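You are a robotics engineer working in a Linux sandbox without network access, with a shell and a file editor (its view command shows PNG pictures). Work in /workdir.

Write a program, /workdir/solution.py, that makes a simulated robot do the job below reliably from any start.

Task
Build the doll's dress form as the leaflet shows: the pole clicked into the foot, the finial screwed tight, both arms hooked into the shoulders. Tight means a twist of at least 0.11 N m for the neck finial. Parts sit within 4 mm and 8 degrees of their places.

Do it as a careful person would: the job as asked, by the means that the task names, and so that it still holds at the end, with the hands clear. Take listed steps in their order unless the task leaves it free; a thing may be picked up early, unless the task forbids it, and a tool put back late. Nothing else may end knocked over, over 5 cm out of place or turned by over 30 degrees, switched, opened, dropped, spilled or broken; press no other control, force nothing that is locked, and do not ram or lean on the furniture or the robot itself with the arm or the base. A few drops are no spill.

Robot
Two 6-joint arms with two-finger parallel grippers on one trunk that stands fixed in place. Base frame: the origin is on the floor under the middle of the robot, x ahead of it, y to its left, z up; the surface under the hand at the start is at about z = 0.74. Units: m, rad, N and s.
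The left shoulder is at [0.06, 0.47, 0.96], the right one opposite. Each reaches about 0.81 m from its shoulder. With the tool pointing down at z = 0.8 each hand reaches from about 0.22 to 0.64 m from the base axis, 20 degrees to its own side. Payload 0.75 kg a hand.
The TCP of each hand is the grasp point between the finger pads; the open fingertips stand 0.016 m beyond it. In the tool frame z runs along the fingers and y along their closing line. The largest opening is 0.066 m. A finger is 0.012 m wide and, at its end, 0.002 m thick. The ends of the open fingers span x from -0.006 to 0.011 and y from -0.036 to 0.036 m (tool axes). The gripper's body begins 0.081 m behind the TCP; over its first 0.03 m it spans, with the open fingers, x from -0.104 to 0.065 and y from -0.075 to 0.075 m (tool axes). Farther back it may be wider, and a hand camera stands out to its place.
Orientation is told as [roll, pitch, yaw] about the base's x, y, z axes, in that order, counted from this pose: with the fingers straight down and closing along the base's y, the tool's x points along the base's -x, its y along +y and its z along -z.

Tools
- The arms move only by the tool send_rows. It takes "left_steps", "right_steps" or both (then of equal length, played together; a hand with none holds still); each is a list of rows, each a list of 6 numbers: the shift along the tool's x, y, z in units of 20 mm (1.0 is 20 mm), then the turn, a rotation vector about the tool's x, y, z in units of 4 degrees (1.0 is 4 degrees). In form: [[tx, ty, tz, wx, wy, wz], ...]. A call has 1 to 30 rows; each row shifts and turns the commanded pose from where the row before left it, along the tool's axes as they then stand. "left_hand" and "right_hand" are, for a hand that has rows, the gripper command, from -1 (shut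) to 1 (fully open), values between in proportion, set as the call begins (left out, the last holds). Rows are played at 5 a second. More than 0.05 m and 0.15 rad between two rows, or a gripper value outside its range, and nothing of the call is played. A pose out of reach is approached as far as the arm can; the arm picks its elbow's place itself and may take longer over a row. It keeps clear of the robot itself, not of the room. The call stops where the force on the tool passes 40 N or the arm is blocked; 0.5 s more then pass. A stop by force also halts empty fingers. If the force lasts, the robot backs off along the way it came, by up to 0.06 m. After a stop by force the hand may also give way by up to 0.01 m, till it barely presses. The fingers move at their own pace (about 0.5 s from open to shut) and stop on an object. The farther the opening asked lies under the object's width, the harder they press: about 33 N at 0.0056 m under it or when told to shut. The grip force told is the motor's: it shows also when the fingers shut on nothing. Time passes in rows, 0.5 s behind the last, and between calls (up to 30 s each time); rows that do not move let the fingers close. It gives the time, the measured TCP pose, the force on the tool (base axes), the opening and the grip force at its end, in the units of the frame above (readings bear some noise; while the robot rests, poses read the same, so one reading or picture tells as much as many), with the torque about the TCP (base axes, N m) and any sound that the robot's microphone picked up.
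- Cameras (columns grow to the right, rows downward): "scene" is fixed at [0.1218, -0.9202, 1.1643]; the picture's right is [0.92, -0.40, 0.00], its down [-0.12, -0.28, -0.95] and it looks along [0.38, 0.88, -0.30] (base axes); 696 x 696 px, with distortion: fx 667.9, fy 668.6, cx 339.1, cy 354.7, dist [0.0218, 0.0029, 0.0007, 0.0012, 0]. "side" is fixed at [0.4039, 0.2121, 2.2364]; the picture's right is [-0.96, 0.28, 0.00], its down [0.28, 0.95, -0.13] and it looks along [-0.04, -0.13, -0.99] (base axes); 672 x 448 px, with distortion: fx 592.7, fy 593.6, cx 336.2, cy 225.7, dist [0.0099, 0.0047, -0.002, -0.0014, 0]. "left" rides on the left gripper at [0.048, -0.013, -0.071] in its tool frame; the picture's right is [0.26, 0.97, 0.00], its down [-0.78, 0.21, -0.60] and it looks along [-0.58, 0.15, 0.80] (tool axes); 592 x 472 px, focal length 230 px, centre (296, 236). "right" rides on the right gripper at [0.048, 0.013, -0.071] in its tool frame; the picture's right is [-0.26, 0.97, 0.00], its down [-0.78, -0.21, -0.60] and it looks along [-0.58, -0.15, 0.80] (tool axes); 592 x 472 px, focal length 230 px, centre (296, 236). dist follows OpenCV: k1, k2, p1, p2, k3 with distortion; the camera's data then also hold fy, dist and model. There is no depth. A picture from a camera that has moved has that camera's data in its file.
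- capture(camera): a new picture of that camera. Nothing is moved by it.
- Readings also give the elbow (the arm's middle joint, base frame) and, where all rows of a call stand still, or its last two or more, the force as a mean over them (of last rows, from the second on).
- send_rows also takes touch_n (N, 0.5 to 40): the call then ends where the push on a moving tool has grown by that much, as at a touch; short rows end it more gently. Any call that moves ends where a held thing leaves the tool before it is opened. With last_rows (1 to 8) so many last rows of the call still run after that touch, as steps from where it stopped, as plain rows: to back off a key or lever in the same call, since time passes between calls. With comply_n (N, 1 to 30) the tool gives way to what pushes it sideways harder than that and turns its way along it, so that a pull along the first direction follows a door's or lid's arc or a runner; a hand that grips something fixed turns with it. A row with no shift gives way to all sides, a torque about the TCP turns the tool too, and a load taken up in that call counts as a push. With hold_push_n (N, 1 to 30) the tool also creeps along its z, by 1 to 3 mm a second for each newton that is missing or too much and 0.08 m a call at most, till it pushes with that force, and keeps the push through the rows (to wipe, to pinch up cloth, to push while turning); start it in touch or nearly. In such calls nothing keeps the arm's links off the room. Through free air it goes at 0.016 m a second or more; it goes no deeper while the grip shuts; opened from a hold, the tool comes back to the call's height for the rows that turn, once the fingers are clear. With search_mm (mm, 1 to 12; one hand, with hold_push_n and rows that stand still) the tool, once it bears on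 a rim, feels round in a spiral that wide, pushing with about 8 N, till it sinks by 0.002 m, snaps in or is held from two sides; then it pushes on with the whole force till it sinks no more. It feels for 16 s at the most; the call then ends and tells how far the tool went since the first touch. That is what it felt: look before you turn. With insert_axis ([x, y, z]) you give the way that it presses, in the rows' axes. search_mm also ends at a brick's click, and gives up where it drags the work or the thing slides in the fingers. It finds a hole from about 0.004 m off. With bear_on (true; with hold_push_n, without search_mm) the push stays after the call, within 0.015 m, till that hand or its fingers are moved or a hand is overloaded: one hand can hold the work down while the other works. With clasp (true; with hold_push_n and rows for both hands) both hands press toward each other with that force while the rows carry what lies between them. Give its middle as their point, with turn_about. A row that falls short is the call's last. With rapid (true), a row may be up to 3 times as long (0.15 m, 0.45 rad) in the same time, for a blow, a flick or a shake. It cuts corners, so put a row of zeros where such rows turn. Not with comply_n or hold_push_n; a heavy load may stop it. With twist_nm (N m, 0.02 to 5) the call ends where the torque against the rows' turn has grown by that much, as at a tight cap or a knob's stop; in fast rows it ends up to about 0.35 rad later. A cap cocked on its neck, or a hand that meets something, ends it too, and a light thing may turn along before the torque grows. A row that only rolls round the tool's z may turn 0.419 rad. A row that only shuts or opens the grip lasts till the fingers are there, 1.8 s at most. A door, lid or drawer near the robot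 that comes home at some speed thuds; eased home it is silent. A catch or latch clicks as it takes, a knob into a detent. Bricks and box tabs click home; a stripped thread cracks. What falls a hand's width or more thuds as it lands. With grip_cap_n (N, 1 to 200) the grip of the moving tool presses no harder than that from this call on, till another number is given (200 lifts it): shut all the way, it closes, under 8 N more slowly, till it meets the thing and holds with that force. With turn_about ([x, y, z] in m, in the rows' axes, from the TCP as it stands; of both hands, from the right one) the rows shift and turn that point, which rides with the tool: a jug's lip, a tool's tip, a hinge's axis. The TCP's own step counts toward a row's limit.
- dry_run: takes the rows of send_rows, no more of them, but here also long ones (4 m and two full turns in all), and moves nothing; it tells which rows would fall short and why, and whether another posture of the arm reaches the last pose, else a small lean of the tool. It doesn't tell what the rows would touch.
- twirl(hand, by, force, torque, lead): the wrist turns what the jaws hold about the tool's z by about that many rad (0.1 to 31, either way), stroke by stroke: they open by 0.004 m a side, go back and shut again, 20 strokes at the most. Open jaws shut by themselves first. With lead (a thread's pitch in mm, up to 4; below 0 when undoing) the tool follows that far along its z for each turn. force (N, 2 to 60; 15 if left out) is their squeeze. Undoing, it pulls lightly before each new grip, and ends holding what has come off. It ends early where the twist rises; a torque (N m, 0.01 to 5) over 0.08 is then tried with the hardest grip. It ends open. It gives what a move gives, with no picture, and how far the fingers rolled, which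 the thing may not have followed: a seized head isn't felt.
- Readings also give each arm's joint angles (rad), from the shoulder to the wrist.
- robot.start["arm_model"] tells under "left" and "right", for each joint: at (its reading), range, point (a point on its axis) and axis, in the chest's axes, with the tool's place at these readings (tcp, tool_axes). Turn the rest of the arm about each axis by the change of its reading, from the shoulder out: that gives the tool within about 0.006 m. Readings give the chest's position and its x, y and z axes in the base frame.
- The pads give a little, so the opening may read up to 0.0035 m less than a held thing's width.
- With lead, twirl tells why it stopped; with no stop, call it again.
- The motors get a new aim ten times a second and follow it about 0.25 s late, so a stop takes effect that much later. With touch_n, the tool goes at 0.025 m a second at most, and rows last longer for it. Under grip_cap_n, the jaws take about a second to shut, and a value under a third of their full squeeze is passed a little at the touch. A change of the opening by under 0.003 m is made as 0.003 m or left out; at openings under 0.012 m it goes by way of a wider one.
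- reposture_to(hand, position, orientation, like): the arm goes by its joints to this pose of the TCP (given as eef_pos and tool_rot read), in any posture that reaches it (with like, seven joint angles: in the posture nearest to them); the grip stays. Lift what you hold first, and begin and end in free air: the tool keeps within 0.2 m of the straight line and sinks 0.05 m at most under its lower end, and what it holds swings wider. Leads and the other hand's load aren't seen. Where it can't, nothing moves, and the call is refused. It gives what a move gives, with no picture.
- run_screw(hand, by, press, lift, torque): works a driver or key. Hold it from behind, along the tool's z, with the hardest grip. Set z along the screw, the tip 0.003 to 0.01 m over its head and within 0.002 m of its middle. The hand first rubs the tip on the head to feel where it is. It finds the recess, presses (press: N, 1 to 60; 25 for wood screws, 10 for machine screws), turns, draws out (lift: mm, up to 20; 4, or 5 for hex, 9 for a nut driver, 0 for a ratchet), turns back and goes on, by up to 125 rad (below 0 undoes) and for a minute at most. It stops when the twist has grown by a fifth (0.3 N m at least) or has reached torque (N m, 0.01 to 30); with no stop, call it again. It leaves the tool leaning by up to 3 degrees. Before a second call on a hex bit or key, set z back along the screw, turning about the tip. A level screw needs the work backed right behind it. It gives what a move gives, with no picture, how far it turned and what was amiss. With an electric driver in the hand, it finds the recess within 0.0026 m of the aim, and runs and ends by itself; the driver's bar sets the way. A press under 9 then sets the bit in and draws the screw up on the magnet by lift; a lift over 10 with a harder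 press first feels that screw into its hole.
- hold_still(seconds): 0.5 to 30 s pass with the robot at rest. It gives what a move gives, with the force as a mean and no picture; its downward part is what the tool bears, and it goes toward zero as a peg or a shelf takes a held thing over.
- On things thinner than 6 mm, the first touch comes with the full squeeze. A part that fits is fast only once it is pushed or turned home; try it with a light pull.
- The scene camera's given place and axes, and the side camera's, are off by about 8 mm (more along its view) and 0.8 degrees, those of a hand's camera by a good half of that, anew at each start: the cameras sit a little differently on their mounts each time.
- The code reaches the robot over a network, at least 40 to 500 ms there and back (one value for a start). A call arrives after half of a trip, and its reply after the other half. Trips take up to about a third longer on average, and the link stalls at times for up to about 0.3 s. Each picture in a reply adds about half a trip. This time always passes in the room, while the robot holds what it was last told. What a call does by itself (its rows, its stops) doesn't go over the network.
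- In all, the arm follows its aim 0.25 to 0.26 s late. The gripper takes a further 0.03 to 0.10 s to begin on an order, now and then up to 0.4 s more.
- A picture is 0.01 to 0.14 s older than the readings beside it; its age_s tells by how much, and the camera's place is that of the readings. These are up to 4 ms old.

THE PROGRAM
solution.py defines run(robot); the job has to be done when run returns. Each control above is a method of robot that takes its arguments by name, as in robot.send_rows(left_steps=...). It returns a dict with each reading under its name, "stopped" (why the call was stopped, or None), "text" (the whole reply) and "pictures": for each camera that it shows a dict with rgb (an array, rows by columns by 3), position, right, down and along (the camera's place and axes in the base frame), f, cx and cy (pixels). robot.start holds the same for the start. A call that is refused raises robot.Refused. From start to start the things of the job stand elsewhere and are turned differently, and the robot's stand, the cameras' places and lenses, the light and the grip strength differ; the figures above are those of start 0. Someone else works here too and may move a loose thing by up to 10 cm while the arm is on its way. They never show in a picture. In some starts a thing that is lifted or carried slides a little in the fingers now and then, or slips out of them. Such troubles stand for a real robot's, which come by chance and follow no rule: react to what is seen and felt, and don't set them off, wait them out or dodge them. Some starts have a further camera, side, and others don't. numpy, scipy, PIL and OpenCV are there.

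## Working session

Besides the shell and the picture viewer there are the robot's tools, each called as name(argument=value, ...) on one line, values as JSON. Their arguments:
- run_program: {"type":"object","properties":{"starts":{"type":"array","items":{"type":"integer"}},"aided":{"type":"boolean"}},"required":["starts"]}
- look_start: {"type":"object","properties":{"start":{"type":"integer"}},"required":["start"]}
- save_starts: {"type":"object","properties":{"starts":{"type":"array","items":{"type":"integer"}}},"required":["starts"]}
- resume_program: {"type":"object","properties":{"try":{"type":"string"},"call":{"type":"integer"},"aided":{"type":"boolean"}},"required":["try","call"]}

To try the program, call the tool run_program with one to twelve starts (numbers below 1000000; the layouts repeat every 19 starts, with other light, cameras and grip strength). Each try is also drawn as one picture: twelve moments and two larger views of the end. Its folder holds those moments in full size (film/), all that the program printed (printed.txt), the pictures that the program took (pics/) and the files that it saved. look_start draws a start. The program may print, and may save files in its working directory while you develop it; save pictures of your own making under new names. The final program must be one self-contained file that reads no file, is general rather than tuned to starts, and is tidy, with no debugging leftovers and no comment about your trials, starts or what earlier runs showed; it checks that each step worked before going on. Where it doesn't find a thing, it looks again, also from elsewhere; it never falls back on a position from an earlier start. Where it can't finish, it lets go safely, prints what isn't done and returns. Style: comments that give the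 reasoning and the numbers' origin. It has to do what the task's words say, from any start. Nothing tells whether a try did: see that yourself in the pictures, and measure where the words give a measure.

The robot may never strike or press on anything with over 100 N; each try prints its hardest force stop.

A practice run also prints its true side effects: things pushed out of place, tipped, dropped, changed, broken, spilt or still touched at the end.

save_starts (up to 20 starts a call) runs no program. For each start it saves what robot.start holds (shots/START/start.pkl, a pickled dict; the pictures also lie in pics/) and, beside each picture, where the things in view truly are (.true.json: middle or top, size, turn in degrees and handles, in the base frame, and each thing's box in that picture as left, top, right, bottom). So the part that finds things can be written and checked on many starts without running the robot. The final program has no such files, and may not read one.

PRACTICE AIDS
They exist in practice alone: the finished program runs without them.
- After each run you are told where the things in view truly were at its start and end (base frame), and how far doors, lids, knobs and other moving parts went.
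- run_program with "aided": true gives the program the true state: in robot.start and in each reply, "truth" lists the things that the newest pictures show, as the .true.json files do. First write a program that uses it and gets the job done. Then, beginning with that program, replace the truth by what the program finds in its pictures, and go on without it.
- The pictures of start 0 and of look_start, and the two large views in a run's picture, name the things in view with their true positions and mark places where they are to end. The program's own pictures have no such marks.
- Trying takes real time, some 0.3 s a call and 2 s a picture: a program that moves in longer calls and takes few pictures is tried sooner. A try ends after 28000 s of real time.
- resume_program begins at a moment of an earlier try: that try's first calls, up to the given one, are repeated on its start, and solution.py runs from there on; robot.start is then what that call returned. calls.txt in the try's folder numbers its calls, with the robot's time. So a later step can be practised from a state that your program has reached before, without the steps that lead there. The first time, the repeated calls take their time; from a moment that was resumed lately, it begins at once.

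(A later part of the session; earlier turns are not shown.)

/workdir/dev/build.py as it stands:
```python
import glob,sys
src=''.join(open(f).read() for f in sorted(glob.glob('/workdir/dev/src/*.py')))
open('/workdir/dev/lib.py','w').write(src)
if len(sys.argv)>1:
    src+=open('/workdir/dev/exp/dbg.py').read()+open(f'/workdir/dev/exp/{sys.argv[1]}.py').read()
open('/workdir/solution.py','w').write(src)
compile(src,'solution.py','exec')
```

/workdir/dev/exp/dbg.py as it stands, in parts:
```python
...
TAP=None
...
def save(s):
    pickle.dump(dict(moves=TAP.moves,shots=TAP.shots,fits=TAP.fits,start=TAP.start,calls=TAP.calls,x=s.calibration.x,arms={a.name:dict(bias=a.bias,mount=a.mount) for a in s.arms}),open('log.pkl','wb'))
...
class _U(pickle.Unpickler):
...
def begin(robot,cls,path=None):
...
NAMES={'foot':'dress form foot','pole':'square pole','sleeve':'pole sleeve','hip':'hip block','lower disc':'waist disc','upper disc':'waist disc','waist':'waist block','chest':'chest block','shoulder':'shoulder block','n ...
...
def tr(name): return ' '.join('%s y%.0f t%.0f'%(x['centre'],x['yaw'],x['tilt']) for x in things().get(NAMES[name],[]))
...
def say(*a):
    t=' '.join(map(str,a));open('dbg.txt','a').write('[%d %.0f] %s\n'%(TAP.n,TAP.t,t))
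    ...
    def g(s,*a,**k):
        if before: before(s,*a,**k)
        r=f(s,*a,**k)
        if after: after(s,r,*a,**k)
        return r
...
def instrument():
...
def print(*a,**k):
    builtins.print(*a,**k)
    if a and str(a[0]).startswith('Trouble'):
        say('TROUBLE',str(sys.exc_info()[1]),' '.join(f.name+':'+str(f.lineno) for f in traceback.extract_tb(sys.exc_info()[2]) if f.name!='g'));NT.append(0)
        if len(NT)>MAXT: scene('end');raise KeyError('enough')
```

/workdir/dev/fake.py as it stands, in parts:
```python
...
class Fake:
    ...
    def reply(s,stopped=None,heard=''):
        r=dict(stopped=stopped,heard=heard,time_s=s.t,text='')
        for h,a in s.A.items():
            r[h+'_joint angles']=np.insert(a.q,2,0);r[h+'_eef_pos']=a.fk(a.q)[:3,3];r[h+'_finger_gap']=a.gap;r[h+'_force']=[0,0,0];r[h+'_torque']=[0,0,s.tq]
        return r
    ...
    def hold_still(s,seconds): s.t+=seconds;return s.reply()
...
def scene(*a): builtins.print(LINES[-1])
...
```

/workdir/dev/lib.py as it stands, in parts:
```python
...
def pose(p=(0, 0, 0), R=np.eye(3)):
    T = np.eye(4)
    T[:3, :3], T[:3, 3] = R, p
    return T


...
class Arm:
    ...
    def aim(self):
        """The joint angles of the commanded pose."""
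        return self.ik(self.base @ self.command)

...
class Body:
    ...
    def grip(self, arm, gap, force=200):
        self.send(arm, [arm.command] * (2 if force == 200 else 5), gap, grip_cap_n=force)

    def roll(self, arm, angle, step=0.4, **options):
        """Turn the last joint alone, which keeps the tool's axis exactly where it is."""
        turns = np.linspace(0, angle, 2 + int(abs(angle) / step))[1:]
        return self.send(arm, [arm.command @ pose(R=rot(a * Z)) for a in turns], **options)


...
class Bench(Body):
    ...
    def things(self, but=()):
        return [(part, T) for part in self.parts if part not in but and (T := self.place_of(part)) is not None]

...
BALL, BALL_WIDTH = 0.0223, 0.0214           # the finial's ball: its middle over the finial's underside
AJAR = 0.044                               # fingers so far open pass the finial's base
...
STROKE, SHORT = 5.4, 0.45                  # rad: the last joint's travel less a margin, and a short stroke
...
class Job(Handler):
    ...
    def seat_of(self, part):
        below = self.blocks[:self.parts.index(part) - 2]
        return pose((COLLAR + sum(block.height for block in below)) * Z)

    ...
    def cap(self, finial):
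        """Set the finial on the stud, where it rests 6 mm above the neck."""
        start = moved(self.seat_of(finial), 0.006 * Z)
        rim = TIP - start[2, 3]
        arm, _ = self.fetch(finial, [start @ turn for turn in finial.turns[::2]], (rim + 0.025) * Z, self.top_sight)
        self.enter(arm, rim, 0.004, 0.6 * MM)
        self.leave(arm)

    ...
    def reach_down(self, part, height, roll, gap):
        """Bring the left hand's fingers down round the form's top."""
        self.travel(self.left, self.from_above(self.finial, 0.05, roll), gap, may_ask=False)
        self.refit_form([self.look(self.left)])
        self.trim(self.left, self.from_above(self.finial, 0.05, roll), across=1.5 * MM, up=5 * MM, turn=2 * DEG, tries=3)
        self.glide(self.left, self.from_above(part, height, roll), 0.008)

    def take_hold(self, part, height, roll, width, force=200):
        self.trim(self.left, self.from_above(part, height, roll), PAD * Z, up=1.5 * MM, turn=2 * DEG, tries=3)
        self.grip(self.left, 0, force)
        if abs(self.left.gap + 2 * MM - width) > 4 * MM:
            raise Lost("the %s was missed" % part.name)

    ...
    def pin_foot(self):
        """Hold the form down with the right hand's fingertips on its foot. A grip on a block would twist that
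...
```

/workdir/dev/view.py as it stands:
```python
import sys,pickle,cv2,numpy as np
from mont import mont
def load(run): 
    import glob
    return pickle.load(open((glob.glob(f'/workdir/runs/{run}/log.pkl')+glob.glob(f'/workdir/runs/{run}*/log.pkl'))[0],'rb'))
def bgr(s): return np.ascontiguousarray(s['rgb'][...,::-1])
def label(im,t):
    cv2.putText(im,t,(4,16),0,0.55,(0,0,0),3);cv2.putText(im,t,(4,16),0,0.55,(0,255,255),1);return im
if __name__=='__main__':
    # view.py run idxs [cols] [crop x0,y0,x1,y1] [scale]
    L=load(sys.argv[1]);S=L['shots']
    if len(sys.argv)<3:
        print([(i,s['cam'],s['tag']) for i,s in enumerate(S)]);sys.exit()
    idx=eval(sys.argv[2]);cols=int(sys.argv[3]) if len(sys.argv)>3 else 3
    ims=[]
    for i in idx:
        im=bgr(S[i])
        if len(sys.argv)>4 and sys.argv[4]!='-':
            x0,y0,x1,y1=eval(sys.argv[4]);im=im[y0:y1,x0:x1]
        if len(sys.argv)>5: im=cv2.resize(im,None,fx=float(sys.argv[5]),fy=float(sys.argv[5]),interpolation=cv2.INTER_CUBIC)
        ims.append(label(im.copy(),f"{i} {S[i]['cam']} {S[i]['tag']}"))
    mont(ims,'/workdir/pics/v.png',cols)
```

```bash
cd /workdir/runs && grep -E "start|stroke|step|undo|STOP|Error" 038_start47/dbg.txt | cut -c1-200; cat 038_start47/printed.txt; sed -n 98,146p 036_start47/dbg.txt | cut -c1-150
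```

```text
[305 585] start rel 0 tq [0.02, 0.06, 0.03] gap 0.0439 q6 2.70 | fin [0.345, 0.05, 1.016] y-62 t0 | neck [0.345, 0.05, 0.982] y-88 t0 | foot [0.345, 0.05, 0.754] y-88 t0
[310 593] stroke0 rel 309 tq [-0.04, 0.02, 0.05] gap 0.0192 q6 -2.68 | fin [0.344, 0.05, 1.015] y-11 t0 | neck [0.345, 0.05, 0.982] y-88 t0 | foot [0.345, 0.05, 0.754] y-88 t0
[319 609] stroke1 rel 618 tq [0.08, 0.08, 0.05] gap 0.0192 q6 -2.69 | fin [0.345, 0.05, 1.014] y40 t0 | neck [0.345, 0.05, 0.982] y-88 t0 | foot [0.345, 0.05, 0.754] y-88 t0
[327 623] stroke2 rel 928 tq [0.0, 0.03, 0.04] gap 0.0196 q6 -2.68 | fin [0.344, 0.05, 1.013] y90 t0 | neck [0.345, 0.05, 0.982] y-88 t0 | foot [0.345, 0.05, 0.754] y-88 t0
[335 638] stroke3 rel 1237 tq [0.02, 0.09, 0.07] gap 0.0193 q6 -2.68 | fin [0.345, 0.05, 1.012] y141 t0 | neck [0.345, 0.05, 0.982] y-88 t0 | foot [0.345, 0.05, 0.754] y-88 t0
[342 650] stroke4 rel 1546 tq [0.06, 0.06, 0.08] gap 0.0193 q6 -2.69 | fin [0.345, 0.05, 1.011] y-168 t0 | neck [0.345, 0.05, 0.982] y-88 t0 | foot [0.345, 0.05, 0.754] y-88 t0
[352 668] stroke5 rel 1854 tq [0.06, 0.07, 0.02] gap 0.0193 q6 -2.69 | fin [0.345, 0.05, 1.011] y-116 t0 | neck [0.345, 0.05, 0.982] y-88 t0 | foot [0.345, 0.05, 0.754] y-88 t0
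[360 681] stroke6 rel 2111 tq [0.05, 0.08, 0.06] gap 0.0193 q6 -1.78 | fin [0.345, 0.05, 1.01] y-14 t0 | neck [0.345, 0.05, 0.982] y-88 t0 | foot [0.345, 0.05, 0.754] y-88 t0
[367 692] step0 rel 2130 tq [0.04, 0.09, 0.07] gap 0.0195 q6 2.35 | fin [0.345, 0.05, 1.01] y-33 t0 | neck [0.345, 0.05, 0.982] y-88 t0 | foot [0.345, 0.05, 0.754] y-88 t0
[371 696] step1 rel 2150 tq [0.11, 0.08, 0.07] gap 0.0193 q6 2.00 | fin [0.344, 0.05, 1.01] y-53 t0 | neck [0.345, 0.05, 0.982] y-88 t0 | foot [0.345, 0.05, 0.754] y-88 t0
[375 699] step2 rel 2169 tq [0.15, 0.02, 0.07] gap 0.0193 q6 1.66 | fin [0.345, 0.05, 1.01] y-72 t0 | neck [0.345, 0.05, 0.982] y-88 t0 | foot [0.345, 0.05, 0.754] y-88 t0
[379 703] step3 rel 2189 tq [0.14, 0.1, 0.07] gap 0.0193 q6 1.31 | fin [0.344, 0.05, 1.01] y-92 t0 | neck [0.345, 0.05, 0.982] y-88 t0 | foot [0.345, 0.05, 0.754] y-88 t0
[383 707] step4 rel 2204 tq [0.19, 0.12, 0.06] gap 0.0193 q6 0.96 | fin [0.344, 0.05, 1.01] y-107 t0 | neck [0.345, 0.05, 0.982] y-89 t0 | foot [0.345, 0.05, 0.754] y-88 t0
[390 716] step5 rel 2223 tq [0.19, 0.13, 0.07] gap 0.0196 q6 2.36 | fin [0.344, 0.05, 1.01] y-126 t0 | neck [0.345, 0.05, 0.982] y-89 t0 | foot [0.345, 0.05, 0.754] y-88 t0
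[398 726] step6 rel 2242 tq [0.17, 0.15, 0.12] gap 0.0192 q6 2.37 | fin [0.345, 0.05, 1.009] y-145 t0 | neck [0.345, 0.05, 0.981] y-89 t0 | foot [0.345, 0.05, 0.754] y-88 t0
[405 734] step7 rel 2261 tq [0.24, 0.15, 0.07] gap 0.0193 q6 2.36 | fin [0.345, 0.05, 1.009] y-164 t0 | neck [0.345, 0.05, 0.981] y-90 t0 | foot [0.345, 0.05, 0.754] y-88 t0
[412 742] step8 rel 2271 tq [0.24, 0.19, 0.11] gap 0.0192 q6 2.36 | fin [0.345, 0.05, 1.009] y-174 t0 | neck [0.345, 0.05, 0.981] y-90 t0 | foot [0.345, 0.05, 0.754] y-88 t0
[419 750] step9 rel 2285 tq [0.23, 0.17, 0.17] gap 0.0196 q6 2.37 | fin [0.345, 0.05, 1.009] y172 t0 | neck [0.345, 0.05, 0.981] y-90 t0 | foot [0.345, 0.05, 0.754] y-88 t0
[426 758] step10 rel 2298 tq [0.32, 0.28, 0.25] gap 0.0193 q6 2.37 | fin [0.345, 0.05, 1.009] y159 t0 | neck [0.345, 0.05, 0.981] y-90 t0 | foot [0.345, 0.05, 0.754] y-88 t0
[433 765] step11 rel 2298 tq [0.33, 0.3, 0.23] gap 0.0193 q6 2.37 | fin [0.345, 0.05, 1.009] y159 t0 | neck [0.345, 0.05, 0.981] y-90 t0 | foot [0.345, 0.05, 0.754] y-88 t0
[440 773] step12 rel 2299 tq [0.33, 0.27, 0.29] gap 0.0193 q6 2.37 | fin [0.345, 0.05, 1.009] y158 t0 | neck [0.345, 0.05, 0.981] y-90 t0 | foot [0.345, 0.05, 0.754] y-88 t0
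[448 783] step13 rel 2299 tq [0.32, 0.29, 0.28] gap 0.0193 q6 2.37 | fin [0.345, 0.05, 1.009] y158 t0 | neck [0.345, 0.05, 0.981] y-91 t0 | foot [0.345, 0.05, 0.754] y-89 t0
[458 796] undo0 rel 2298 tq [-0.21, -0.13, -0.1] gap 0.0192 q6 -0.22 | fin [0.345, 0.05, 1.009] y159 t0 | neck [0.345, 0.05, 0.981] y-90 t0 | foot [0.345, 0.05, 0.754] y-89 t0
[462 800] undo1 rel 2294 tq [-0.24, -0.14, -0.1] gap 0.0192 q6 -0.12 | fin [0.345, 0.05, 1.009] y163 t0 | neck [0.345, 0.05, 0.981] y-90 t0 | foot [0.345, 0.05, 0.754] y-89 t0
[466 804] undo2 rel 2288 tq [-0.24, -0.19, -0.09] gap 0.0192 q6 -0.02 | fin [0.345, 0.05, 1.009] y169 t0 | neck [0.345, 0.05, 0.981] y-89 t0 | foot [0.345, 0.05, 0.754] y-89 t0
[470 808] undo3 rel 2283 tq [-0.23, -0.15, -0.1] gap 0.0192 q6 0.08 | fin [0.345, 0.05, 1.009] y174 t0 | neck [0.345, 0.05, 0.981] y-89 t0 | foot [0.345, 0.05, 0.754] y-88 t0
[474 811] undo4 rel 2277 tq [-0.27, -0.19, -0.15] gap 0.0192 q6 0.18 | fin [0.345, 0.05, 1.009] y180 t0 | neck [0.345, 0.05, 0.981] y-88 t0 | foot [0.345, 0.05, 0.754] y-88 t0
[478 815] undo5 rel 2272 tq [-0.23, -0.16, -0.08] gap 0.0192 q6 0.28 | fin [0.345, 0.05, 1.009] y-175 t0 | neck [0.345, 0.05, 0.981] y-88 t0 | foot [0.345, 0.05, 0.754] y-88 t0
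[482 820] undo6 rel 2254 tq [-0.17, -0.07, -0.09] gap 0.0192 q6 0.59 | fin [0.345, 0.05, 1.009] y-157 t0 | neck [0.345, 0.05, 0.981] y-87 t0 | foot [0.345, 0.05, 0.754] y-88 t0
[486 825] undo7 rel 2237 tq [-0.19, -0.12, -0.1] gap 0.0192 q6 0.89 | fin [0.345, 0.05, 1.009] y-140 t0 | neck [0.345, 0.05, 0.981] y-87 t0 | foot [0.345, 0.05, 0.754] y-88 t0
[490 829] undo8 rel 2220 tq [-0.15, -0.09, -0.08] gap 0.0192 q6 1.19 | fin [0.345, 0.05, 1.01] y-123 t0 | neck [0.345, 0.05, 0.982] y-86 t0 | foot [0.345, 0.05, 0.754] y-88 t0
[494 834] undo9 rel 2203 tq [-0.16, -0.13, -0.12] gap 0.0192 q6 1.49 | fin [0.345, 0.05, 1.01] y-106 t0 | neck [0.345, 0.05, 0.982] y-86 t0 | foot [0.345, 0.05, 0.754] y-88 t0
[498 839] undo10 rel 2186 tq [-0.14, -0.13, 0.03] gap 0.0192 q6 1.80 | fin [0.345, 0.049, 1.01] y-89 t0 | neck [0.345, 0.049, 0.982] y-86 t0 | foot [0.345, 0.05, 0.754] y-88 t0
[502 843] undo11 rel 2169 tq [-0.09, -0.08, -0.07] gap 0.0192 q6 2.09 | fin [0.345, 0.05, 1.01] y-72 t0 | neck [0.345, 0.05, 0.982] y-86 t0 | foot [0.345, 0.05, 0.754] y-88 t0
[506 848] undo12 rel 2151 tq [-0.11, -0.11, -0.07] gap 0.0192 q6 2.39 | fin [0.345, 0.049, 1.01] y-54 t0 | neck [0.345, 0.049, 0.982] y-85 t0 | foot [0.345, 0.05, 0.754] y-88 t0
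[510 853] undo13 rel 2134 tq [-0.11, -0.06, -0.08] gap 0.0192 q6 2.70 | fin [0.345, 0.049, 1.01] y-37 t0 | neck [0.345, 0.049, 0.982] y-85 t0 | foot [0.345, 0.05, 0.754] y-88 t0
[292 553] CK cap_finial
[292 553] done [0.345, 0.05, 1.016] y-62 t0 | foot [0.345, 0.05, 0.754] y-88 t0 [341.8  51.  739.5] r[ 0. -0. 90.]
[292 553] == tighten finial
[305 588] roll 1.35 True q6 1.36 tq 0.03 gap 0.0193
[306 590] roll 1.35 True q6 0.01 tq 0.02 gap 0.0193
[307 592] roll 1.35 True q6 -1.34 tq 0.01 gap 0.0192
[308 594] roll 1.35 True q6 -2.69 tq -0.01 gap 0.0192
[312 602] roll 1.35 True q6 1.36 tq 0.06 gap 0.0193
[313 604] roll 1.35 True q6 0.00 tq 0.04 gap 0.0193
[314 606] roll 1.35 True q6 -1.35 tq 0.07 gap 0.0193
[315 608] roll 1.35 True q6 -2.69 tq 0.01 gap 0.0193
[322 621] roll 1.35 True q6 1.36 tq 0.04 gap 0.0193
[323 623] roll 1.35 True q6 0.01 tq 0.05 gap 0.0193
[324 625] roll 1.35 True q6 -1.34 tq 0.05 gap 0.0193
[325 627] roll 1.35 True q6 -2.69 tq 0.01 gap 0.0193
[332 640] roll 1.35 True q6 1.36 tq -0.01 gap 0.0195
[333 642] roll 1.35 True q6 0.01 tq -0.04 gap 0.0195
[334 643] roll 1.35 True q6 -1.34 tq 0.06 gap 0.0195
[335 645] roll 1.35 True q6 -2.69 tq 0.03 gap 0.0193
[340 655] roll 1.35 True q6 1.36 tq 0.02 gap 0.0192
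[341 657] roll 1.35 True q6 0.01 tq 0.02 gap 0.0192
[342 659] roll 1.35 True q6 -1.33 tq 0.03 gap 0.0192
[343 661] roll 1.35 True q6 -2.69 tq 0.04 gap 0.0192
[350 674] roll 1.35 True q6 1.36 tq 0.01 gap 0.0193
[351 676] roll 1.35 True q6 0.01 tq 0.05 gap 0.0193
[352 678] roll 1.35 True q6 -1.34 tq 0.05 gap 0.0193
[353 680] roll 1.35 True q6 -2.69 tq 0.04 gap 0.0193
[358 689] roll 0.45 True q6 2.26 tq 0.04 gap 0.0196
[359 690] roll 0.45 True q6 1.81 tq 0.04 gap 0.0196
[360 691] roll 0.45 True q6 1.36 tq 0.09 gap 0.0196
[361 692] roll 0.45 True q6 0.91 tq 0.03 gap 0.0196
[362 694] roll 0.45 True q6 0.46 tq 0.01 gap 0.0196
[363 695] roll 0.45 True q6 0.01 tq 0.04 gap 0.0196
[364 696] roll 0.45 True q6 -0.44 tq 0.01 gap 0.0196
[365 697] roll 0.45 True q6 -0.89 tq 0.08 gap 0.0196
[366 698] roll 0.45 True q6 -1.34 tq 0.07 gap 0.0196
[367 699] roll 0.45 True q6 -1.79 tq 0.09 gap 0.0196
[368 700] roll 0.45 True q6 -2.24 tq 0.1 gap 0.0196
[369 701] roll 0.45 True q6 -2.68 tq 0.11 gap 0.0196
[376 713] roll 0.45 True q6 2.27 tq 0.17 gap 0.0193
[380 719] roll 0.45 True q6 2.27 tq 0.2 gap 0.0195
[384 724] roll 0.45 True q6 2.27 tq 0.23 gap 0.0196
[388 730] roll 0.45 True q6 2.27 tq 0.24 gap 0.0192
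[392 735] roll 0.45 True q6 2.27 tq 0.24 gap 0.0193
[397 742] roll 0.45 True q6 2.29 tq 0.35 gap 0.0193
[405 758] seated finial True 0.70 [  0.3   0.3   0.3  -9.4 -12.1  -0.4]
[405 758] CK tighten_finial
[405 758] done [0.345, 0.05, 1.009] y-174 t0 | foot [0.345, 0.05, 0.754] y-89 t0 [342.8  52.  738.3] r[-0.   0.  89.9]
[405 758] == hook first arm
```

```bash
cd /workdir/dev && cat tq.py; cat > tq2.py <<'EOF'
import sys,pickle,numpy as np
run,lo=sys.argv[1],int(sys.argv[2])
L=pickle.load(open(f'/workdir/runs/{run}/log.pkl','rb'))
for i,(k,a,r) in enumerate(L['calls']):
    if i<lo or k!='send_rows' or 'left_steps' not in a or r['left_finger_gap']>.03 : continue
    w=sum(x[5] for x in a['left_steps'])*4
    print(i,'%.0f'%w,r['left_eef_pos'],r['left_force'],r['left_torque'],r['left_finger_gap'],r['left_grip_force'],r['left_joint angles'][-1],r.get('heard'),r['right_force'])
EOF
python3 tq2.py 037_start47 95 | head -22; echo; python3 tq2.py 038_start47 75 | head -34
```

```text
from view import *
import lib
L=load(sys.argv[1]);lo,hi=int(sys.argv[2]),int(sys.argv[3])
np.set_printoptions(precision=2,suppress=True,linewidth=200)
A=lib.Arm('left',L['start'])
for i,(k,a,r) in enumerate(L['calls']):
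    n=i+1
    if lo<=n<=hi and 'left_torque' in r:
        A.read(r);T=A.fk(A.q)
        rows=np.array(a.get('left_steps',[[0]*6]))
        print(n,k[:6],'%.1f'%r['time_s'],'roll %.2f'%(rows[:,5].sum()*0.0698),'q6 %.3f'%A.q[5],'tq',r['left_torque'],'ax %.3f'%(-np.array(r['left_torque'])@T[:3,2]),'F',r['left_force'],'gap',r['left_finger_gap'],'g',r['left_grip_force'],'R',r['right_torque'][2],'STOP' if r['stopped'] else '')
95 0 [0.343, 0.0477, 1.0275] [3.5, -3.7, -0.6] [0.08, -0.07, 0.0] 0.0193 26.3 2.7 None [-0.1, -0.8, 11.7]
96 20 [0.3428, 0.0477, 1.0275] [2.9, -6.1, 2.1] [-0.01, 0.11, 0.04] 0.0193 26.3 2.358 None [0.7, 0.0, 11.0]
100 20 [0.3428, 0.048, 1.0275] [0.9, 0.3, -1.0] [-0.2, 0.0, 0.01] 0.0192 25.8 2.011 None [0.1, -0.3, 11.6]
104 20 [0.3425, 0.0482, 1.0275] [-3.3, 4.9, -1.3] [-0.33, -0.17, 0.09] 0.0192 25.7 1.658 None [0.5, -0.1, 11.7]
108 20 [0.3423, 0.0485, 1.0274] [-10.7, 15.2, -8.5] [-0.4, -0.14, 0.06] 0.0192 26.0 1.307 None [0.8, 1.1, 12.3]
112 20 [0.3424, 0.0484, 1.0274] [-10.5, 12.1, -7.6] [-0.32, -0.3, 0.16] 0.0193 25.9 0.962 None [0.1, 0.4, 12.6]
118 0 [0.343, 0.0482, 1.0278] [-9.4, 13.3, -7.6] [-0.52, -0.19, -0.05] 0.0196 26.5 2.69 None [0.5, -0.8, 12.0]
119 20 [0.3431, 0.0482, 1.0277] [-3.6, 4.2, -1.3] [-0.41, -0.15, 0.16] 0.0193 26.2 2.36 None [-0.4, 0.4, 11.9]
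125 0 [0.3434, 0.048, 1.0264] [10.7, -15.2, 7.2] [0.42, 0.2, 0.01] 0.0192 25.9 2.693 None [0.3, -0.8, 12.3]
126 20 [0.3434, 0.0485, 1.0265] [2.7, -4.0, 0.9] [0.14, -0.09, 0.08] 0.0192 26.8 2.356 None [0.0, -0.4, 11.4]
135 0 [0.3429, 0.0499, 1.0276] [-9.2, 13.7, -4.8] [-0.46, -0.2, -0.01] 0.0193 26.1 2.698 None [-0.5, -0.6, 12.5]
136 20 [0.3433, 0.0504, 1.0277] [-5.2, 7.6, -1.7] [-0.09, -0.06, 0.17] 0.0193 26.1 2.365 None [0.4, -0.7, 11.5]
143 0 [0.3434, 0.0483, 1.028] [10.5, -15.0, 7.6] [0.35, 0.24, -0.05] 0.0193 26.3 2.702 None [0.4, 0.1, 12.3]
144 20 [0.343, 0.048, 1.0281] [-0.4, 1.1, 0.3] [-0.26, -0.06, 0.14] 0.0193 25.3 2.365 None [0.1, 0.5, 11.3]
154 0 [0.3433, 0.0481, 1.0281] [-2.5, 4.4, 0.3] [0.09, 0.16, -0.02] 0.0192 26.5 0.7 None [0.8, 0.3, 12.1]
155 -6 [0.3431, 0.0483, 1.0281] [-11.4, 17.8, -6.2] [-0.47, -0.22, -0.18] 0.0192 25.9 0.789 None [0.0, 0.5, 12.7]
159 -6 [0.3432, 0.0481, 1.0281] [-7.2, 12.7, -2.9] [-0.46, -0.23, -0.14] 0.0192 25.9 0.887 None [-0.2, 0.2, 12.0]
163 -6 [0.3433, 0.0482, 1.0281] [10.9, -15.7, 12.7] [0.33, 0.32, -0.15] 0.0192 26.0 0.988 None [0.6, 0.3, 10.7]
167 -6 [0.3432, 0.0484, 1.0281] [0.3, 0.3, 0.8] [0.09, 0.13, -0.1] 0.0192 25.8 1.091 None [0.3, 0.8, 10.9]
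171 -6 [0.3431, 0.0483, 1.0281] [-7.1, 11.6, -2.3] [-0.39, -0.19, -0.04] 0.0192 26.8 1.192 None [0.5, 0.3, 12.2]
175 -6 [0.3433, 0.0482, 1.0281] [9.0, -12.3, 9.7] [0.39, 0.45, -0.07] 0.0192 26.1 1.293 None [0.4, 0.6, 10.8]
179 -6 [0.3432, 0.0483, 1.0282] [-8.9, 12.9, -2.0] [-0.39, -0.24, 0.0] 0.0192 26.0 1.393 None [0.1, -0.5, 11.8]

75 20 [0.3434, 0.0489, 1.0282] [-2.8, 4.3, -1.1] [0.12, -0.05, 0.11] 0.0193 25.8 2.004 None [0.1, 0.1, 12.3]
79 20 [0.3435, 0.0489, 1.0281] [-10.0, 12.6, -9.5] [-0.37, -0.13, 0.15] 0.0193 25.8 1.658 None [-0.2, 0.8, 13.4]
83 20 [0.3436, 0.0488, 1.0281] [-7.8, 11.9, -7.9] [-0.41, -0.23, 0.14] 0.0193 25.8 1.309 None [-0.1, 0.5, 12.3]
87 20 [0.3441, 0.0485, 1.0282] [-3.3, 3.5, -2.3] [-0.39, -0.23, 0.19] 0.0193 26.2 0.956 None [-0.3, 1.3, 13.4]
93 0 [0.3432, 0.0487, 1.0286] [9.1, -13.7, 6.0] [0.4, 0.13, -0.03] 0.0196 25.7 2.691 None [0.0, 0.2, 14.1]
94 20 [0.3433, 0.0491, 1.0287] [-3.0, 3.7, -0.4] [0.19, 0.13, 0.19] 0.0196 25.6 2.356 None [-0.6, -0.2, 11.6]
101 0 [0.3433, 0.0479, 1.0267] [10.0, -14.9, 7.2] [0.35, 0.17, 0.01] 0.0192 26.1 2.697 None [0.0, -0.5, 13.2]
102 20 [0.343, 0.0481, 1.0267] [2.0, -3.3, -0.2] [0.07, -0.07, 0.17] 0.0192 25.5 2.37 None [0.7, 0.1, 12.4]
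108 0 [0.3432, 0.048, 1.0262] [11.5, -16.1, 7.1] [0.4, 0.22, 0.01] 0.0193 26.2 2.693 None [0.9, -0.1, 12.9]
109 20 [0.3431, 0.0483, 1.0262] [-10.8, 13.1, -9.9] [-0.4, -0.26, 0.24] 0.0193 25.9 2.361 None [0.6, -0.1, 13.1]
115 0 [0.3433, 0.0483, 1.0267] [1.6, -1.9, 0.1] [0.27, 0.06, 0.0] 0.0193 25.7 2.693 None [-0.4, 0.3, 12.1]
116 20 [0.3432, 0.0485, 1.0268] [-7.8, 9.4, -4.5] [-0.22, -0.32, 0.24] 0.0192 25.8 2.363 None [0.0, -0.2, 13.0]
122 0 [0.3435, 0.0477, 1.0281] [-2.2, 2.7, -1.1] [-0.41, -0.23, 0.05] 0.0196 26.0 2.695 None [-0.1, 0.3, 13.0]
123 20 [0.3432, 0.0483, 1.0282] [-6.5, 8.8, -3.1] [-0.34, -0.1, 0.23] 0.0196 26.5 2.365 None [0.0, -0.1, 12.4]
129 0 [0.3432, 0.0478, 1.0284] [8.3, -12.1, 6.9] [0.2, 0.45, -0.07] 0.0193 26.2 2.693 None [-0.4, -0.1, 13.9]
130 20 [0.3431, 0.048, 1.0285] [-7.2, 9.6, -2.8] [-0.24, -0.08, 0.32] 0.0193 25.7 2.372 None [-0.1, 0.2, 13.2]
136 0 [0.3433, 0.0478, 1.0272] [-6.4, 7.9, -4.1] [-0.47, -0.21, 0.01] 0.0196 26.0 2.693 None [0.1, 1.0, 13.3]
137 20 [0.3434, 0.0484, 1.0271] [2.9, -6.6, 0.9] [0.17, 0.0, 0.33] 0.0193 25.6 2.367 None [1.0, 1.3, 13.0]
143 0 [0.3434, 0.0487, 1.0269] [11.4, -16.8, 9.5] [0.42, 0.21, 0.02] 0.0196 26.3 2.691 None [0.3, 0.0, 13.4]
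144 20 [0.3434, 0.0491, 1.027] [-8.3, 9.5, -4.0] [-0.28, -0.31, 0.33] 0.0193 26.3 2.367 None [0.4, 0.3, 14.3]
151 0 [0.3435, 0.0484, 1.0262] [7.8, -10.0, 4.1] [0.28, 0.13, -0.03] 0.0195 25.9 2.698 None [-0.1, -0.5, 13.0]
152 20 [0.3434, 0.0479, 1.0261] [6.6, -9.1, 4.0] [0.24, 0.04, 0.32] 0.0193 25.5 2.372 None [-0.9, 0.2, 14.4]
161 0 [0.3434, 0.048, 1.0272] [-8.9, 13.7, -4.6] [-0.24, -0.03, 0.0] 0.0192 26.0 -0.3 None [-1.3, 0.0, 12.6]
162 -6 [0.3435, 0.0478, 1.0272] [-12.7, 19.1, -9.0] [-0.4, -0.24, -0.21] 0.0192 25.4 -0.216 None [-0.4, 0.4, 12.9]
166 -6 [0.3436, 0.0474, 1.0272] [-3.7, 5.1, 0.2] [-0.41, -0.15, -0.24] 0.0192 26.7 -0.12 None [0.2, -0.9, 13.3]
170 -6 [0.3438, 0.0474, 1.0272] [5.3, -7.8, 5.7] [0.23, -0.14, -0.24] 0.0192 26.0 -0.017 None [-0.7, -0.2, 14.1]
174 -6 [0.3437, 0.0476, 1.0272] [1.9, -1.4, 0.2] [0.16, -0.17, -0.23] 0.0192 26.3 0.082 None [0.9, -0.1, 12.9]
178 -6 [0.3439, 0.0477, 1.0272] [8.3, -13.4, 10.9] [0.31, 0.3, -0.27] 0.0192 26.2 0.18 None [0.6, -0.1, 12.1]
182 -6 [0.3439, 0.0478, 1.0272] [-3.3, 5.8, -0.5] [-0.43, -0.2, -0.23] 0.0192 25.9 0.283 None [-0.3, -0.1, 13.3]
186 -17 [0.344, 0.048, 1.0273] [-2.3, 4.1, 0.8] [-0.07, -0.26, -0.17] 0.0192 26.4 0.588 None [1.1, 0.2, 12.1]
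190 -17 [0.3441, 0.0481, 1.0274] [-1.5, 3.6, 1.1] [-0.53, -0.21, -0.19] 0.0192 26.3 0.887 None [0.7, 0.9, 12.5]
194 -17 [0.3442, 0.0483, 1.0274] [2.7, -2.8, 1.8] [0.06, -0.12, -0.15] 0.0192 25.7 1.189 None [0.5, -0.8, 13.7]
198 -17 [0.344, 0.0485, 1.0275] [-2.3, 4.0, -0.4] [-0.28, 0.0, -0.16] 0.0192 25.7 1.489 None [0.2, -0.3, 13.2]
202 -17 [0.3436, 0.0487, 1.0274] [-2.0, 4.4, 0.0] [0.05, 0.27, -0.14] 0.0192 25.9 1.796 None [1.3, 0.0, 12.5]
```

```bash
cd /workdir/dev && python3 - <<'EOF'
import pickle
L=pickle.load(open('/workdir/runs/038_start47/log.pkl','rb'))
t=L['shots'][20]['truth']
print(type(t), t.keys() if isinstance(t,dict) else '')
for x in (t['things'] if isinstance(t,dict) else t):
    if 'neck' in x['name'] or 'pole' in x['name']: print(x)
EOF
cat > exp/tq6.py <<'EOF'
def run(robot):
    instrument();b,_=begin(robot,Job,('036_start47','tighten_finial'))
    left,right=b.arms;fin=b.finial
    last=[None,2271]
    def state(tag):
        tq=[b.reply['left_torque'][2]]+[TAP.hold_still(seconds=s)['left_torque'][2] for s in (0.5,4,4)]
        scene(tag,'scene');D=things();g=lambda n:D[NAMES[n]][0]
        r=g('finial')['yaw']-g('pole')['yaw']
        if last[0] is not None: last[1]+=(last[0]-r+40)%360-40
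        last[0]=r
        say(tag,'rel %.0f'%last[1],'tq',tq,'gap',left.gap,b.reply['left_grip_force'],'q6 %.2f'%left.q[5],'| fin',tr('finial'),'| neck',tr('neck'),'| foot',tr('foot'),b.sounds[-30:])
    try:
        b.pin_foot();b.reach_down(fin,BALL,STROKE/2,AJAR);state('start')
        def back(to=0): b.grip(left,AJAR);b.roll(left,left.aim[5]-STROKE/2+to)
        for k in range(7):
            before=last[1];b.take_hold(fin,BALL,STROKE/2-0.07*k,BALL_WIDTH,200);b.roll(left,0.35,0.12);state('ball%d'%k);back(0.07*(k+1))
        back()
        for k in range(7):
            b.take_hold(fin,0.0095,STROKE/2-0.07*k,0.032,200);b.roll(left,0.3,0.1);state('base%d'%k);back(0.07*(k+1))
            if 'crack' in b.sounds or b.reply['left_torque'][2]>.6: break
        back(3);b.take_hold(fin,0.0095,STROKE/2-3,0.032,200)
        for k in range(12): b.roll(left,-0.1-0.2*(k>7),0.05);state('undo%d'%k)
        b.grip(left,AJAR)
    except BaseException as e: say(traceback.format_exc(-3));print(repr(e))
    save(b)
EOF
python3 build.py tq6
```

```text
<class 'list'> 
{'name': 'pole sleeve', 'centre': [0.345, 0.05, 0.797], 'size': [0.029, 0.029, 0.05], 'yaw': 88.0, 'tilt': 0, 'foot_top_z': [0.772, 0.822]}
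{'name': 'neck block', 'centre': [0.345, 0.05, 0.981], 'size': [0.038, 0.038, 0.024], 'yaw': -90.0, 'tilt': 0, 'foot_top_z': [0.969, 0.993]}
{'name': 'square pole', 'centre': [0.345, 0.05, 0.878], 'size': [0.024, 0.024, 0.258], 'yaw': -88.0, 'tilt': 0, 'foot_top_z': [0.749, 1.007]}
{'name': 'neck finial', 'centre': [0.345, 0.05, 1.009], 'size': [0.032, 0.032, 0.032], 'yaw': 159.0, 'tilt': 0, 'foot_top_z': [0.993, 1.025]}
```

resume_program(try="036_start47", call=405, aided=true)

```text
start 47: the program ran to its end; ended at 1191 s after 208 calls; force stops 0; side effects: df foot is still touched; picture: runs/039_start47/film.png
truly, at the start (base frame, m): dress form foot middle [0.48, 0.01, 0.754], turned -90.0 degrees; pole sleeve middle [0.642, -0.368, 0.765], turned 12.0 degrees; hip block middle [0.35, 0.195, 0.768], turned -90.0 degrees; waist disc middle [0.383, 0.344, 0.749], turned -115.0 degrees; waist block middle [0.45, 0.195, 0.759], turned -90.0 degrees; waist disc middle [0.47, 0.305, 0.749], turned 65.0 degrees; chest block middle [0.55, 0.195, 0.763], turned -90.0 degrees; shoulder block middle [0.55, 0.33, 0.755], turned -90.0 degrees; neck block middle [0.55, -0.26, 0.757], turned -90.0 degrees; padded arm middle [0.415, -0.223, 0.753], turned -90.0 degrees; padded arm middle [0.415, -0.308, 0.753], turned -90.0 degrees; square pole middle [0.452, -0.14, 0.762], turned -90.0 degrees; neck finial middle [0.55, -0.2, 0.761], turned -90.0 degrees; form block tray middle [0.45, 0.26, 0.746], turned -90.0 degrees; form fittings tray middle [0.45, -0.24, 0.748], turned -90.0 degrees
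truly, at the end (base frame, m): dress form foot middle [0.345, 0.05, 0.754], turned -89.0 degrees; pole sleeve middle [0.345, 0.05, 0.797], turned 91.0 degrees; hip block middle [0.345, 0.05, 0.845], turned -87.0 degrees; waist disc middle [0.345, 0.05, 0.872], turned -87.0 degrees; waist block middle [0.345, 0.05, 0.891], turned -83.0 degrees; waist disc middle [0.345, 0.05, 0.909], turned 94.0 degrees; chest block middle [0.345, 0.05, 0.932], turned -86.0 degrees; shoulder block middle [0.345, 0.05, 0.96], turned -87.0 degrees; neck block middle [0.345, 0.05, 0.982], turned -85.0 degrees; padded arm middle [0.415, -0.223, 0.753], turned -90.0 degrees; padded arm middle [0.415, -0.308, 0.753], turned -90.0 degrees; square pole middle [0.345, 0.05, 0.878], turned -88.0 degrees; neck finial middle [0.345, 0.05, 1.01], turned -61.0 degrees; form fittings tray middle [0.45, -0.24, 0.748], turned -90.0 degrees; form block tray middle [0.45, 0.26, 0.746], turned -90.0 degrees
```

```bash
cd /workdir/runs && grep -E "start|ball|base|undo|STOP|Error|Lost" 039_start47/dbg.txt | cut -c1-220; cat 039_start47/printed.txt; cat 039_start47/calls.txt | tail -3
```

```text
[417 790] start rel 2271 tq [0.0, 0.03, 0.02, 0.03] gap 0.0442 0.0 q6 2.70 | fin [0.345, 0.05, 1.009] y-173 t0 | neck [0.344, 0.05, 0.981] y-89 t0 | foot [0.345, 0.05, 0.754] y-89 t0 snap
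[424 805] ball0 rel 2272 tq [0.17, 0.2, 0.2, 0.19] gap 0.0193 26.5 q6 2.37 | fin [0.345, 0.05, 1.009] y-174 t0 | neck [0.344, 0.05, 0.981] y-89 t0 | foot [0.345, 0.05, 0.754] y-89 t0 snap
[435 825] ball1 rel 2272 tq [0.31, 0.31, 0.25, 0.26] gap 0.0193 26.1 q6 2.31 | fin [0.345, 0.05, 1.009] y-174 t0 | neck [0.344, 0.05, 0.981] y-89 t0 | foot [0.345, 0.05, 0.754] y-89 t0 snap
[443 841] ball2 rel 2272 tq [0.32, 0.27, 0.27, 0.23] gap 0.0195 25.6 q6 2.23 | fin [0.345, 0.05, 1.009] y-174 t0 | neck [0.345, 0.05, 0.981] y-89 t0 | foot [0.345, 0.05, 0.754] y-89 t0 snap
[451 856] ball3 rel 2272 tq [0.27, 0.25, 0.22, 0.16] gap 0.0196 25.9 q6 2.16 | fin [0.345, 0.05, 1.009] y-174 t0 | neck [0.344, 0.05, 0.981] y-89 t0 | foot [0.345, 0.05, 0.754] y-89 t0 snap
[461 875] ball4 rel 2272 tq [0.16, 0.18, 0.14, 0.11] gap 0.0195 25.8 q6 2.09 | fin [0.345, 0.05, 1.009] y-174 t0 | neck [0.344, 0.05, 0.981] y-89 t0 | foot [0.345, 0.05, 0.754] y-89 t0 snap
[470 893] ball5 rel 2272 tq [0.2, 0.18, 0.15, 0.12] gap 0.0196 26.3 q6 2.02 | fin [0.345, 0.05, 1.009] y-174 t0 | neck [0.344, 0.05, 0.981] y-90 t0 | foot [0.345, 0.05, 0.754] y-89 t0 snap
[478 908] ball6 rel 2272 tq [0.1, 0.11, 0.04, 0.01] gap 0.0192 25.7 q6 1.94 | fin [0.345, 0.05, 1.009] y-174 t0 | neck [0.344, 0.05, 0.981] y-90 t0 | foot [0.345, 0.05, 0.754] y-89 t0 snap
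[491 930] base0 rel 2272 tq [0.21, 0.2, 0.06, 0.05] gap 0.0304 25.5 q6 2.42 | fin [0.345, 0.05, 1.009] y-174 t0 | neck [0.344, 0.05, 0.981] y-90 t0 | foot [0.345, 0.05, 0.754] y-89 t0 snap
[499 946] base1 rel 2272 tq [0.33, 0.36, 0.25, 0.23] gap 0.0304 26.3 q6 2.36 | fin [0.345, 0.05, 1.009] y-174 t0 | neck [0.345, 0.05, 0.981] y-90 t0 | foot [0.345, 0.05, 0.754] y-89 t0 snap
[508 963] base2 rel 2272 tq [0.28, 0.27, 0.22, 0.2] gap 0.0304 26.1 q6 2.29 | fin [0.345, 0.05, 1.009] y-174 t0 | neck [0.344, 0.05, 0.981] y-90 t0 | foot [0.345, 0.05, 0.754] y-89 t0 snap
[519 983] base3 rel 2272 tq [0.31, 0.21, 0.19, 0.13] gap 0.0304 25.5 q6 2.21 | fin [0.345, 0.049, 1.009] y-174 t0 | neck [0.345, 0.049, 0.981] y-90 t0 | foot [0.345, 0.05, 0.754] y-89 t0 snap
[529 1001] base4 rel 2272 tq [0.16, 0.18, 0.09, 0.06] gap 0.0303 25.9 q6 2.13 | fin [0.345, 0.05, 1.009] y-174 t0 | neck [0.345, 0.05, 0.981] y-90 t0 | foot [0.345, 0.05, 0.754] y-89 t0 snap
[537 1017] base5 rel 2271 tq [0.21, 0.17, 0.11, 0.18] gap 0.0304 26.2 q6 2.07 | fin [0.345, 0.05, 1.009] y-174 t0 | neck [0.345, 0.05, 0.981] y-90 t0 | foot [0.345, 0.05, 0.754] y-89 t0 snap
[546 1034] base6 rel 2271 tq [0.37, 0.32, 0.31, 0.27] gap 0.0304 25.8 q6 2.01 | fin [0.345, 0.05, 1.009] y-174 t0 | neck [0.344, 0.05, 0.981] y-90 t0 | foot [0.345, 0.05, 0.754] y-89 t0 snap
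[557 1054] undo0 rel 2266 tq [-0.24, -0.18, -0.05, -0.11] gap 0.0304 26.3 q6 -0.22 | fin [0.345, 0.05, 1.009] y-169 t0 | neck [0.344, 0.05, 0.981] y-90 t0 | foot [0.345, 0.05, 0.754] y-89 t0 snap
[562 1066] undo1 rel 2260 tq [-0.23, -0.17, -0.06, -0.02] gap 0.0304 25.5 q6 -0.12 | fin [0.345, 0.05, 1.009] y-163 t0 | neck [0.345, 0.05, 0.981] y-89 t0 | foot [0.345, 0.05, 0.754] y-89 t0 snap
[567 1078] undo2 rel 2255 tq [-0.25, -0.16, -0.06, -0.05] gap 0.0304 26.4 q6 -0.02 | fin [0.345, 0.05, 1.009] y-158 t0 | neck [0.344, 0.05, 0.981] y-88 t0 | foot [0.345, 0.05, 0.754] y-89 t0 snap
[572 1090] undo3 rel 2249 tq [-0.27, -0.14, -0.08, -0.05] gap 0.0304 25.9 q6 0.09 | fin [0.345, 0.05, 1.009] y-152 t0 | neck [0.344, 0.05, 0.981] y-88 t0 | foot [0.345, 0.05, 0.754] y-89 t0 snap
[577 1102] undo4 rel 2243 tq [-0.26, -0.17, -0.08, -0.05] gap 0.0304 25.5 q6 0.18 | fin [0.345, 0.05, 1.009] y-146 t0 | neck [0.344, 0.05, 0.981] y-87 t0 | foot [0.345, 0.05, 0.754] y-89 t0 snap
[582 1114] undo5 rel 2239 tq [-0.16, -0.12, -0.11, -0.08] gap 0.0304 25.3 q6 0.28 | fin [0.345, 0.05, 1.009] y-141 t0 | neck [0.344, 0.05, 0.981] y-87 t0 | foot [0.345, 0.05, 0.754] y-89 t0 snap
[587 1126] undo6 rel 2233 tq [-0.21, -0.1, -0.05, -0.06] gap 0.0304 26.3 q6 0.38 | fin [0.345, 0.05, 1.009] y-135 t0 | neck [0.344, 0.05, 0.981] y-86 t0 | foot [0.345, 0.05, 0.754] y-89 t0 snap
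[592 1138] undo7 rel 2227 tq [-0.22, -0.15, -0.11, -0.08] gap 0.0304 25.6 q6 0.48 | fin [0.345, 0.05, 1.009] y-129 t0 | neck [0.344, 0.05, 0.981] y-86 t0 | foot [0.345, 0.05, 0.754] y-89 t0 snap
[597 1151] undo8 rel 2210 tq [-0.17, -0.09, -0.04, -0.04] gap 0.0304 26.0 q6 0.79 | fin [0.345, 0.05, 1.009] y-112 t0 | neck [0.344, 0.05, 0.981] y-86 t0 | foot [0.345, 0.05, 0.754] y-89 t0 snap
[602 1164] undo9 rel 2193 tq [-0.2, -0.11, -0.08, -0.05] gap 0.0304 26.7 q6 1.09 | fin [0.345, 0.05, 1.01] y-95 t0 | neck [0.344, 0.05, 0.982] y-85 t0 | foot [0.345, 0.05, 0.754] y-89 t0 snap
[607 1177] undo10 rel 2176 tq [-0.18, -0.09, -0.07, -0.06] gap 0.0304 26.4 q6 1.39 | fin [0.345, 0.05, 1.01] y-78 t0 | neck [0.344, 0.05, 0.982] y-85 t0 | foot [0.345, 0.05, 0.754] y-89 t0 snap
[612 1190] undo11 rel 2159 tq [-0.15, -0.09, -0.06, -0.03] gap 0.0304 25.5 q6 1.69 | fin [0.345, 0.05, 1.01] y-61 t0 | neck [0.344, 0.05, 0.982] y-85 t0 | foot [0.345, 0.05, 0.754] y-89 t0 snap
611 1189.8 s hold_still
612 1189.9 s capture
613 1191.3 s send_rows
```

```bash
cd /workdir/dev && cat > exp/tq7.py <<'EOF'
def run(robot):
    instrument();b,_=begin(robot,Job,('036_start47','thread_shoulder'))
    left,right=b.arms;fin=b.finial
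    last=[None,0]
    def state(tag,holds=(0.5,)):
        tq=[b.reply['left_torque'][2]]+[TAP.hold_still(seconds=s)['left_torque'][2] for s in holds]
        scene(tag,'scene');D=things();g=lambda n:D[NAMES[n]][0]
        r=g('finial')['yaw']-g('pole')['yaw']
        if last[0] is not None: last[1]+=(last[0]-r+40)%360-40
        last[0]=r
        say(tag,'rel %.0f'%last[1],'tq',tq,'gap',left.gap,'q6 %.2f'%left.q[5],'| fin',tr('finial'),g('finial')['foot_top_z'],'| foot',tr('foot'),b.sounds[-30:])
    try:
        b.cap(fin);b.pin_foot();b.reach_down(fin,BALL,STROKE/2,AJAR);state('start')
        def hold(): b.take_hold(fin,BALL,STROKE/2,BALL_WIDTH,30)
        def back(to=0):
            b.built[fin]=pose((b.seat_of(fin)[2,3]+max(-.003,.0068-last[1]/360e3))*Z);b.grip(left,AJAR);b.roll(left,left.aim[5]-STROKE/2+to)
        for i in range(6): hold();b.roll(left,STROKE,0.4);state('stroke%d'%i);back()
        hold();b.roll(left,4.5,0.4);state('stroke6');back()
        hold();stuck=0
        for k in range(40):
            before=last[1];b.roll(left,0.2,0.1);state('step%d'%k)
            stuck+=last[1]-before<4
            if stuck==2: break
            if b.reply['left_torque'][2]>0.15 or last[1]-before<8 or left.q[5]<-2.3: back();hold()
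        back()
        for k in range(8):
            b.take_hold(fin,0.0065,STROKE/2-0.07*k,0.032,200);b.roll(left,0.15,0.05);state('base%d'%k,(0.5,4,4));back(0.07*(k+1))
            if 'crack' in b.sounds: break
        back(3);b.take_hold(fin,0.0065,STROKE/2-3,0.032,200)
        for k in range(12): b.roll(left,-0.04-0.06*(k>3),0.02);state('undo%d'%k,(0.5,4,4))
        b.grip(left,AJAR)
    except BaseException as e: say(traceback.format_exc(-3));print(repr(e))
    save(b)
EOF
python3 build.py tq7
```

```text
(no output)
```

resume_program(try="036_start47", call=240, aided=true)

```text
start 47: the program ran to its end; ended at 988 s after 279 calls; force stops 0; side effects: df foot is still touched; picture: runs/040_start47/film.png
truly, at the start (base frame, m): dress form foot middle [0.48, 0.01, 0.754], turned -90.0 degrees; pole sleeve middle [0.642, -0.368, 0.765], turned 12.0 degrees; hip block middle [0.35, 0.195, 0.768], turned -90.0 degrees; waist disc middle [0.383, 0.344, 0.749], turned -115.0 degrees; waist block middle [0.45, 0.195, 0.759], turned -90.0 degrees; waist disc middle [0.47, 0.305, 0.749], turned 65.0 degrees; chest block middle [0.55, 0.195, 0.763], turned -90.0 degrees; shoulder block middle [0.55, 0.33, 0.755], turned -90.0 degrees; neck block middle [0.55, -0.26, 0.757], turned -90.0 degrees; padded arm middle [0.415, -0.223, 0.753], turned -90.0 degrees; padded arm middle [0.415, -0.308, 0.753], turned -90.0 degrees; square pole middle [0.452, -0.14, 0.762], turned -90.0 degrees; neck finial middle [0.55, -0.2, 0.761], turned -90.0 degrees; form block tray middle [0.45, 0.26, 0.746], turned -90.0 degrees; form fittings tray middle [0.45, -0.24, 0.748], turned -90.0 degrees
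truly, at the end (base frame, m): dress form foot middle [0.345, 0.05, 0.754], turned -89.0 degrees; pole sleeve middle [0.345, 0.05, 0.797], turned 89.0 degrees; hip block middle [0.344, 0.05, 0.845], turned -90.0 degrees; waist disc middle [0.344, 0.05, 0.872], turned -90.0 degrees; waist block middle [0.345, 0.05, 0.891], turned -86.0 degrees; waist disc middle [0.345, 0.05, 0.909], turned 90.0 degrees; chest block middle [0.345, 0.05, 0.932], turned -90.0 degrees; shoulder block middle [0.344, 0.05, 0.96], turned -90.0 degrees; neck block middle [0.55, -0.26, 0.757], turned -90.0 degrees; padded arm middle [0.415, -0.223, 0.753], turned -90.0 degrees; padded arm middle [0.415, -0.308, 0.753], turned -90.0 degrees; square pole middle [0.345, 0.05, 0.878], turned -88.0 degrees; neck finial middle [0.345, 0.05, 1.01], turned -8.0 degrees; form fittings tray middle [0.45, -0.24, 0.748], turned -90.0 degrees; form block tray middle [0.45, 0.26, 0.746], turned -90.0 degrees
```

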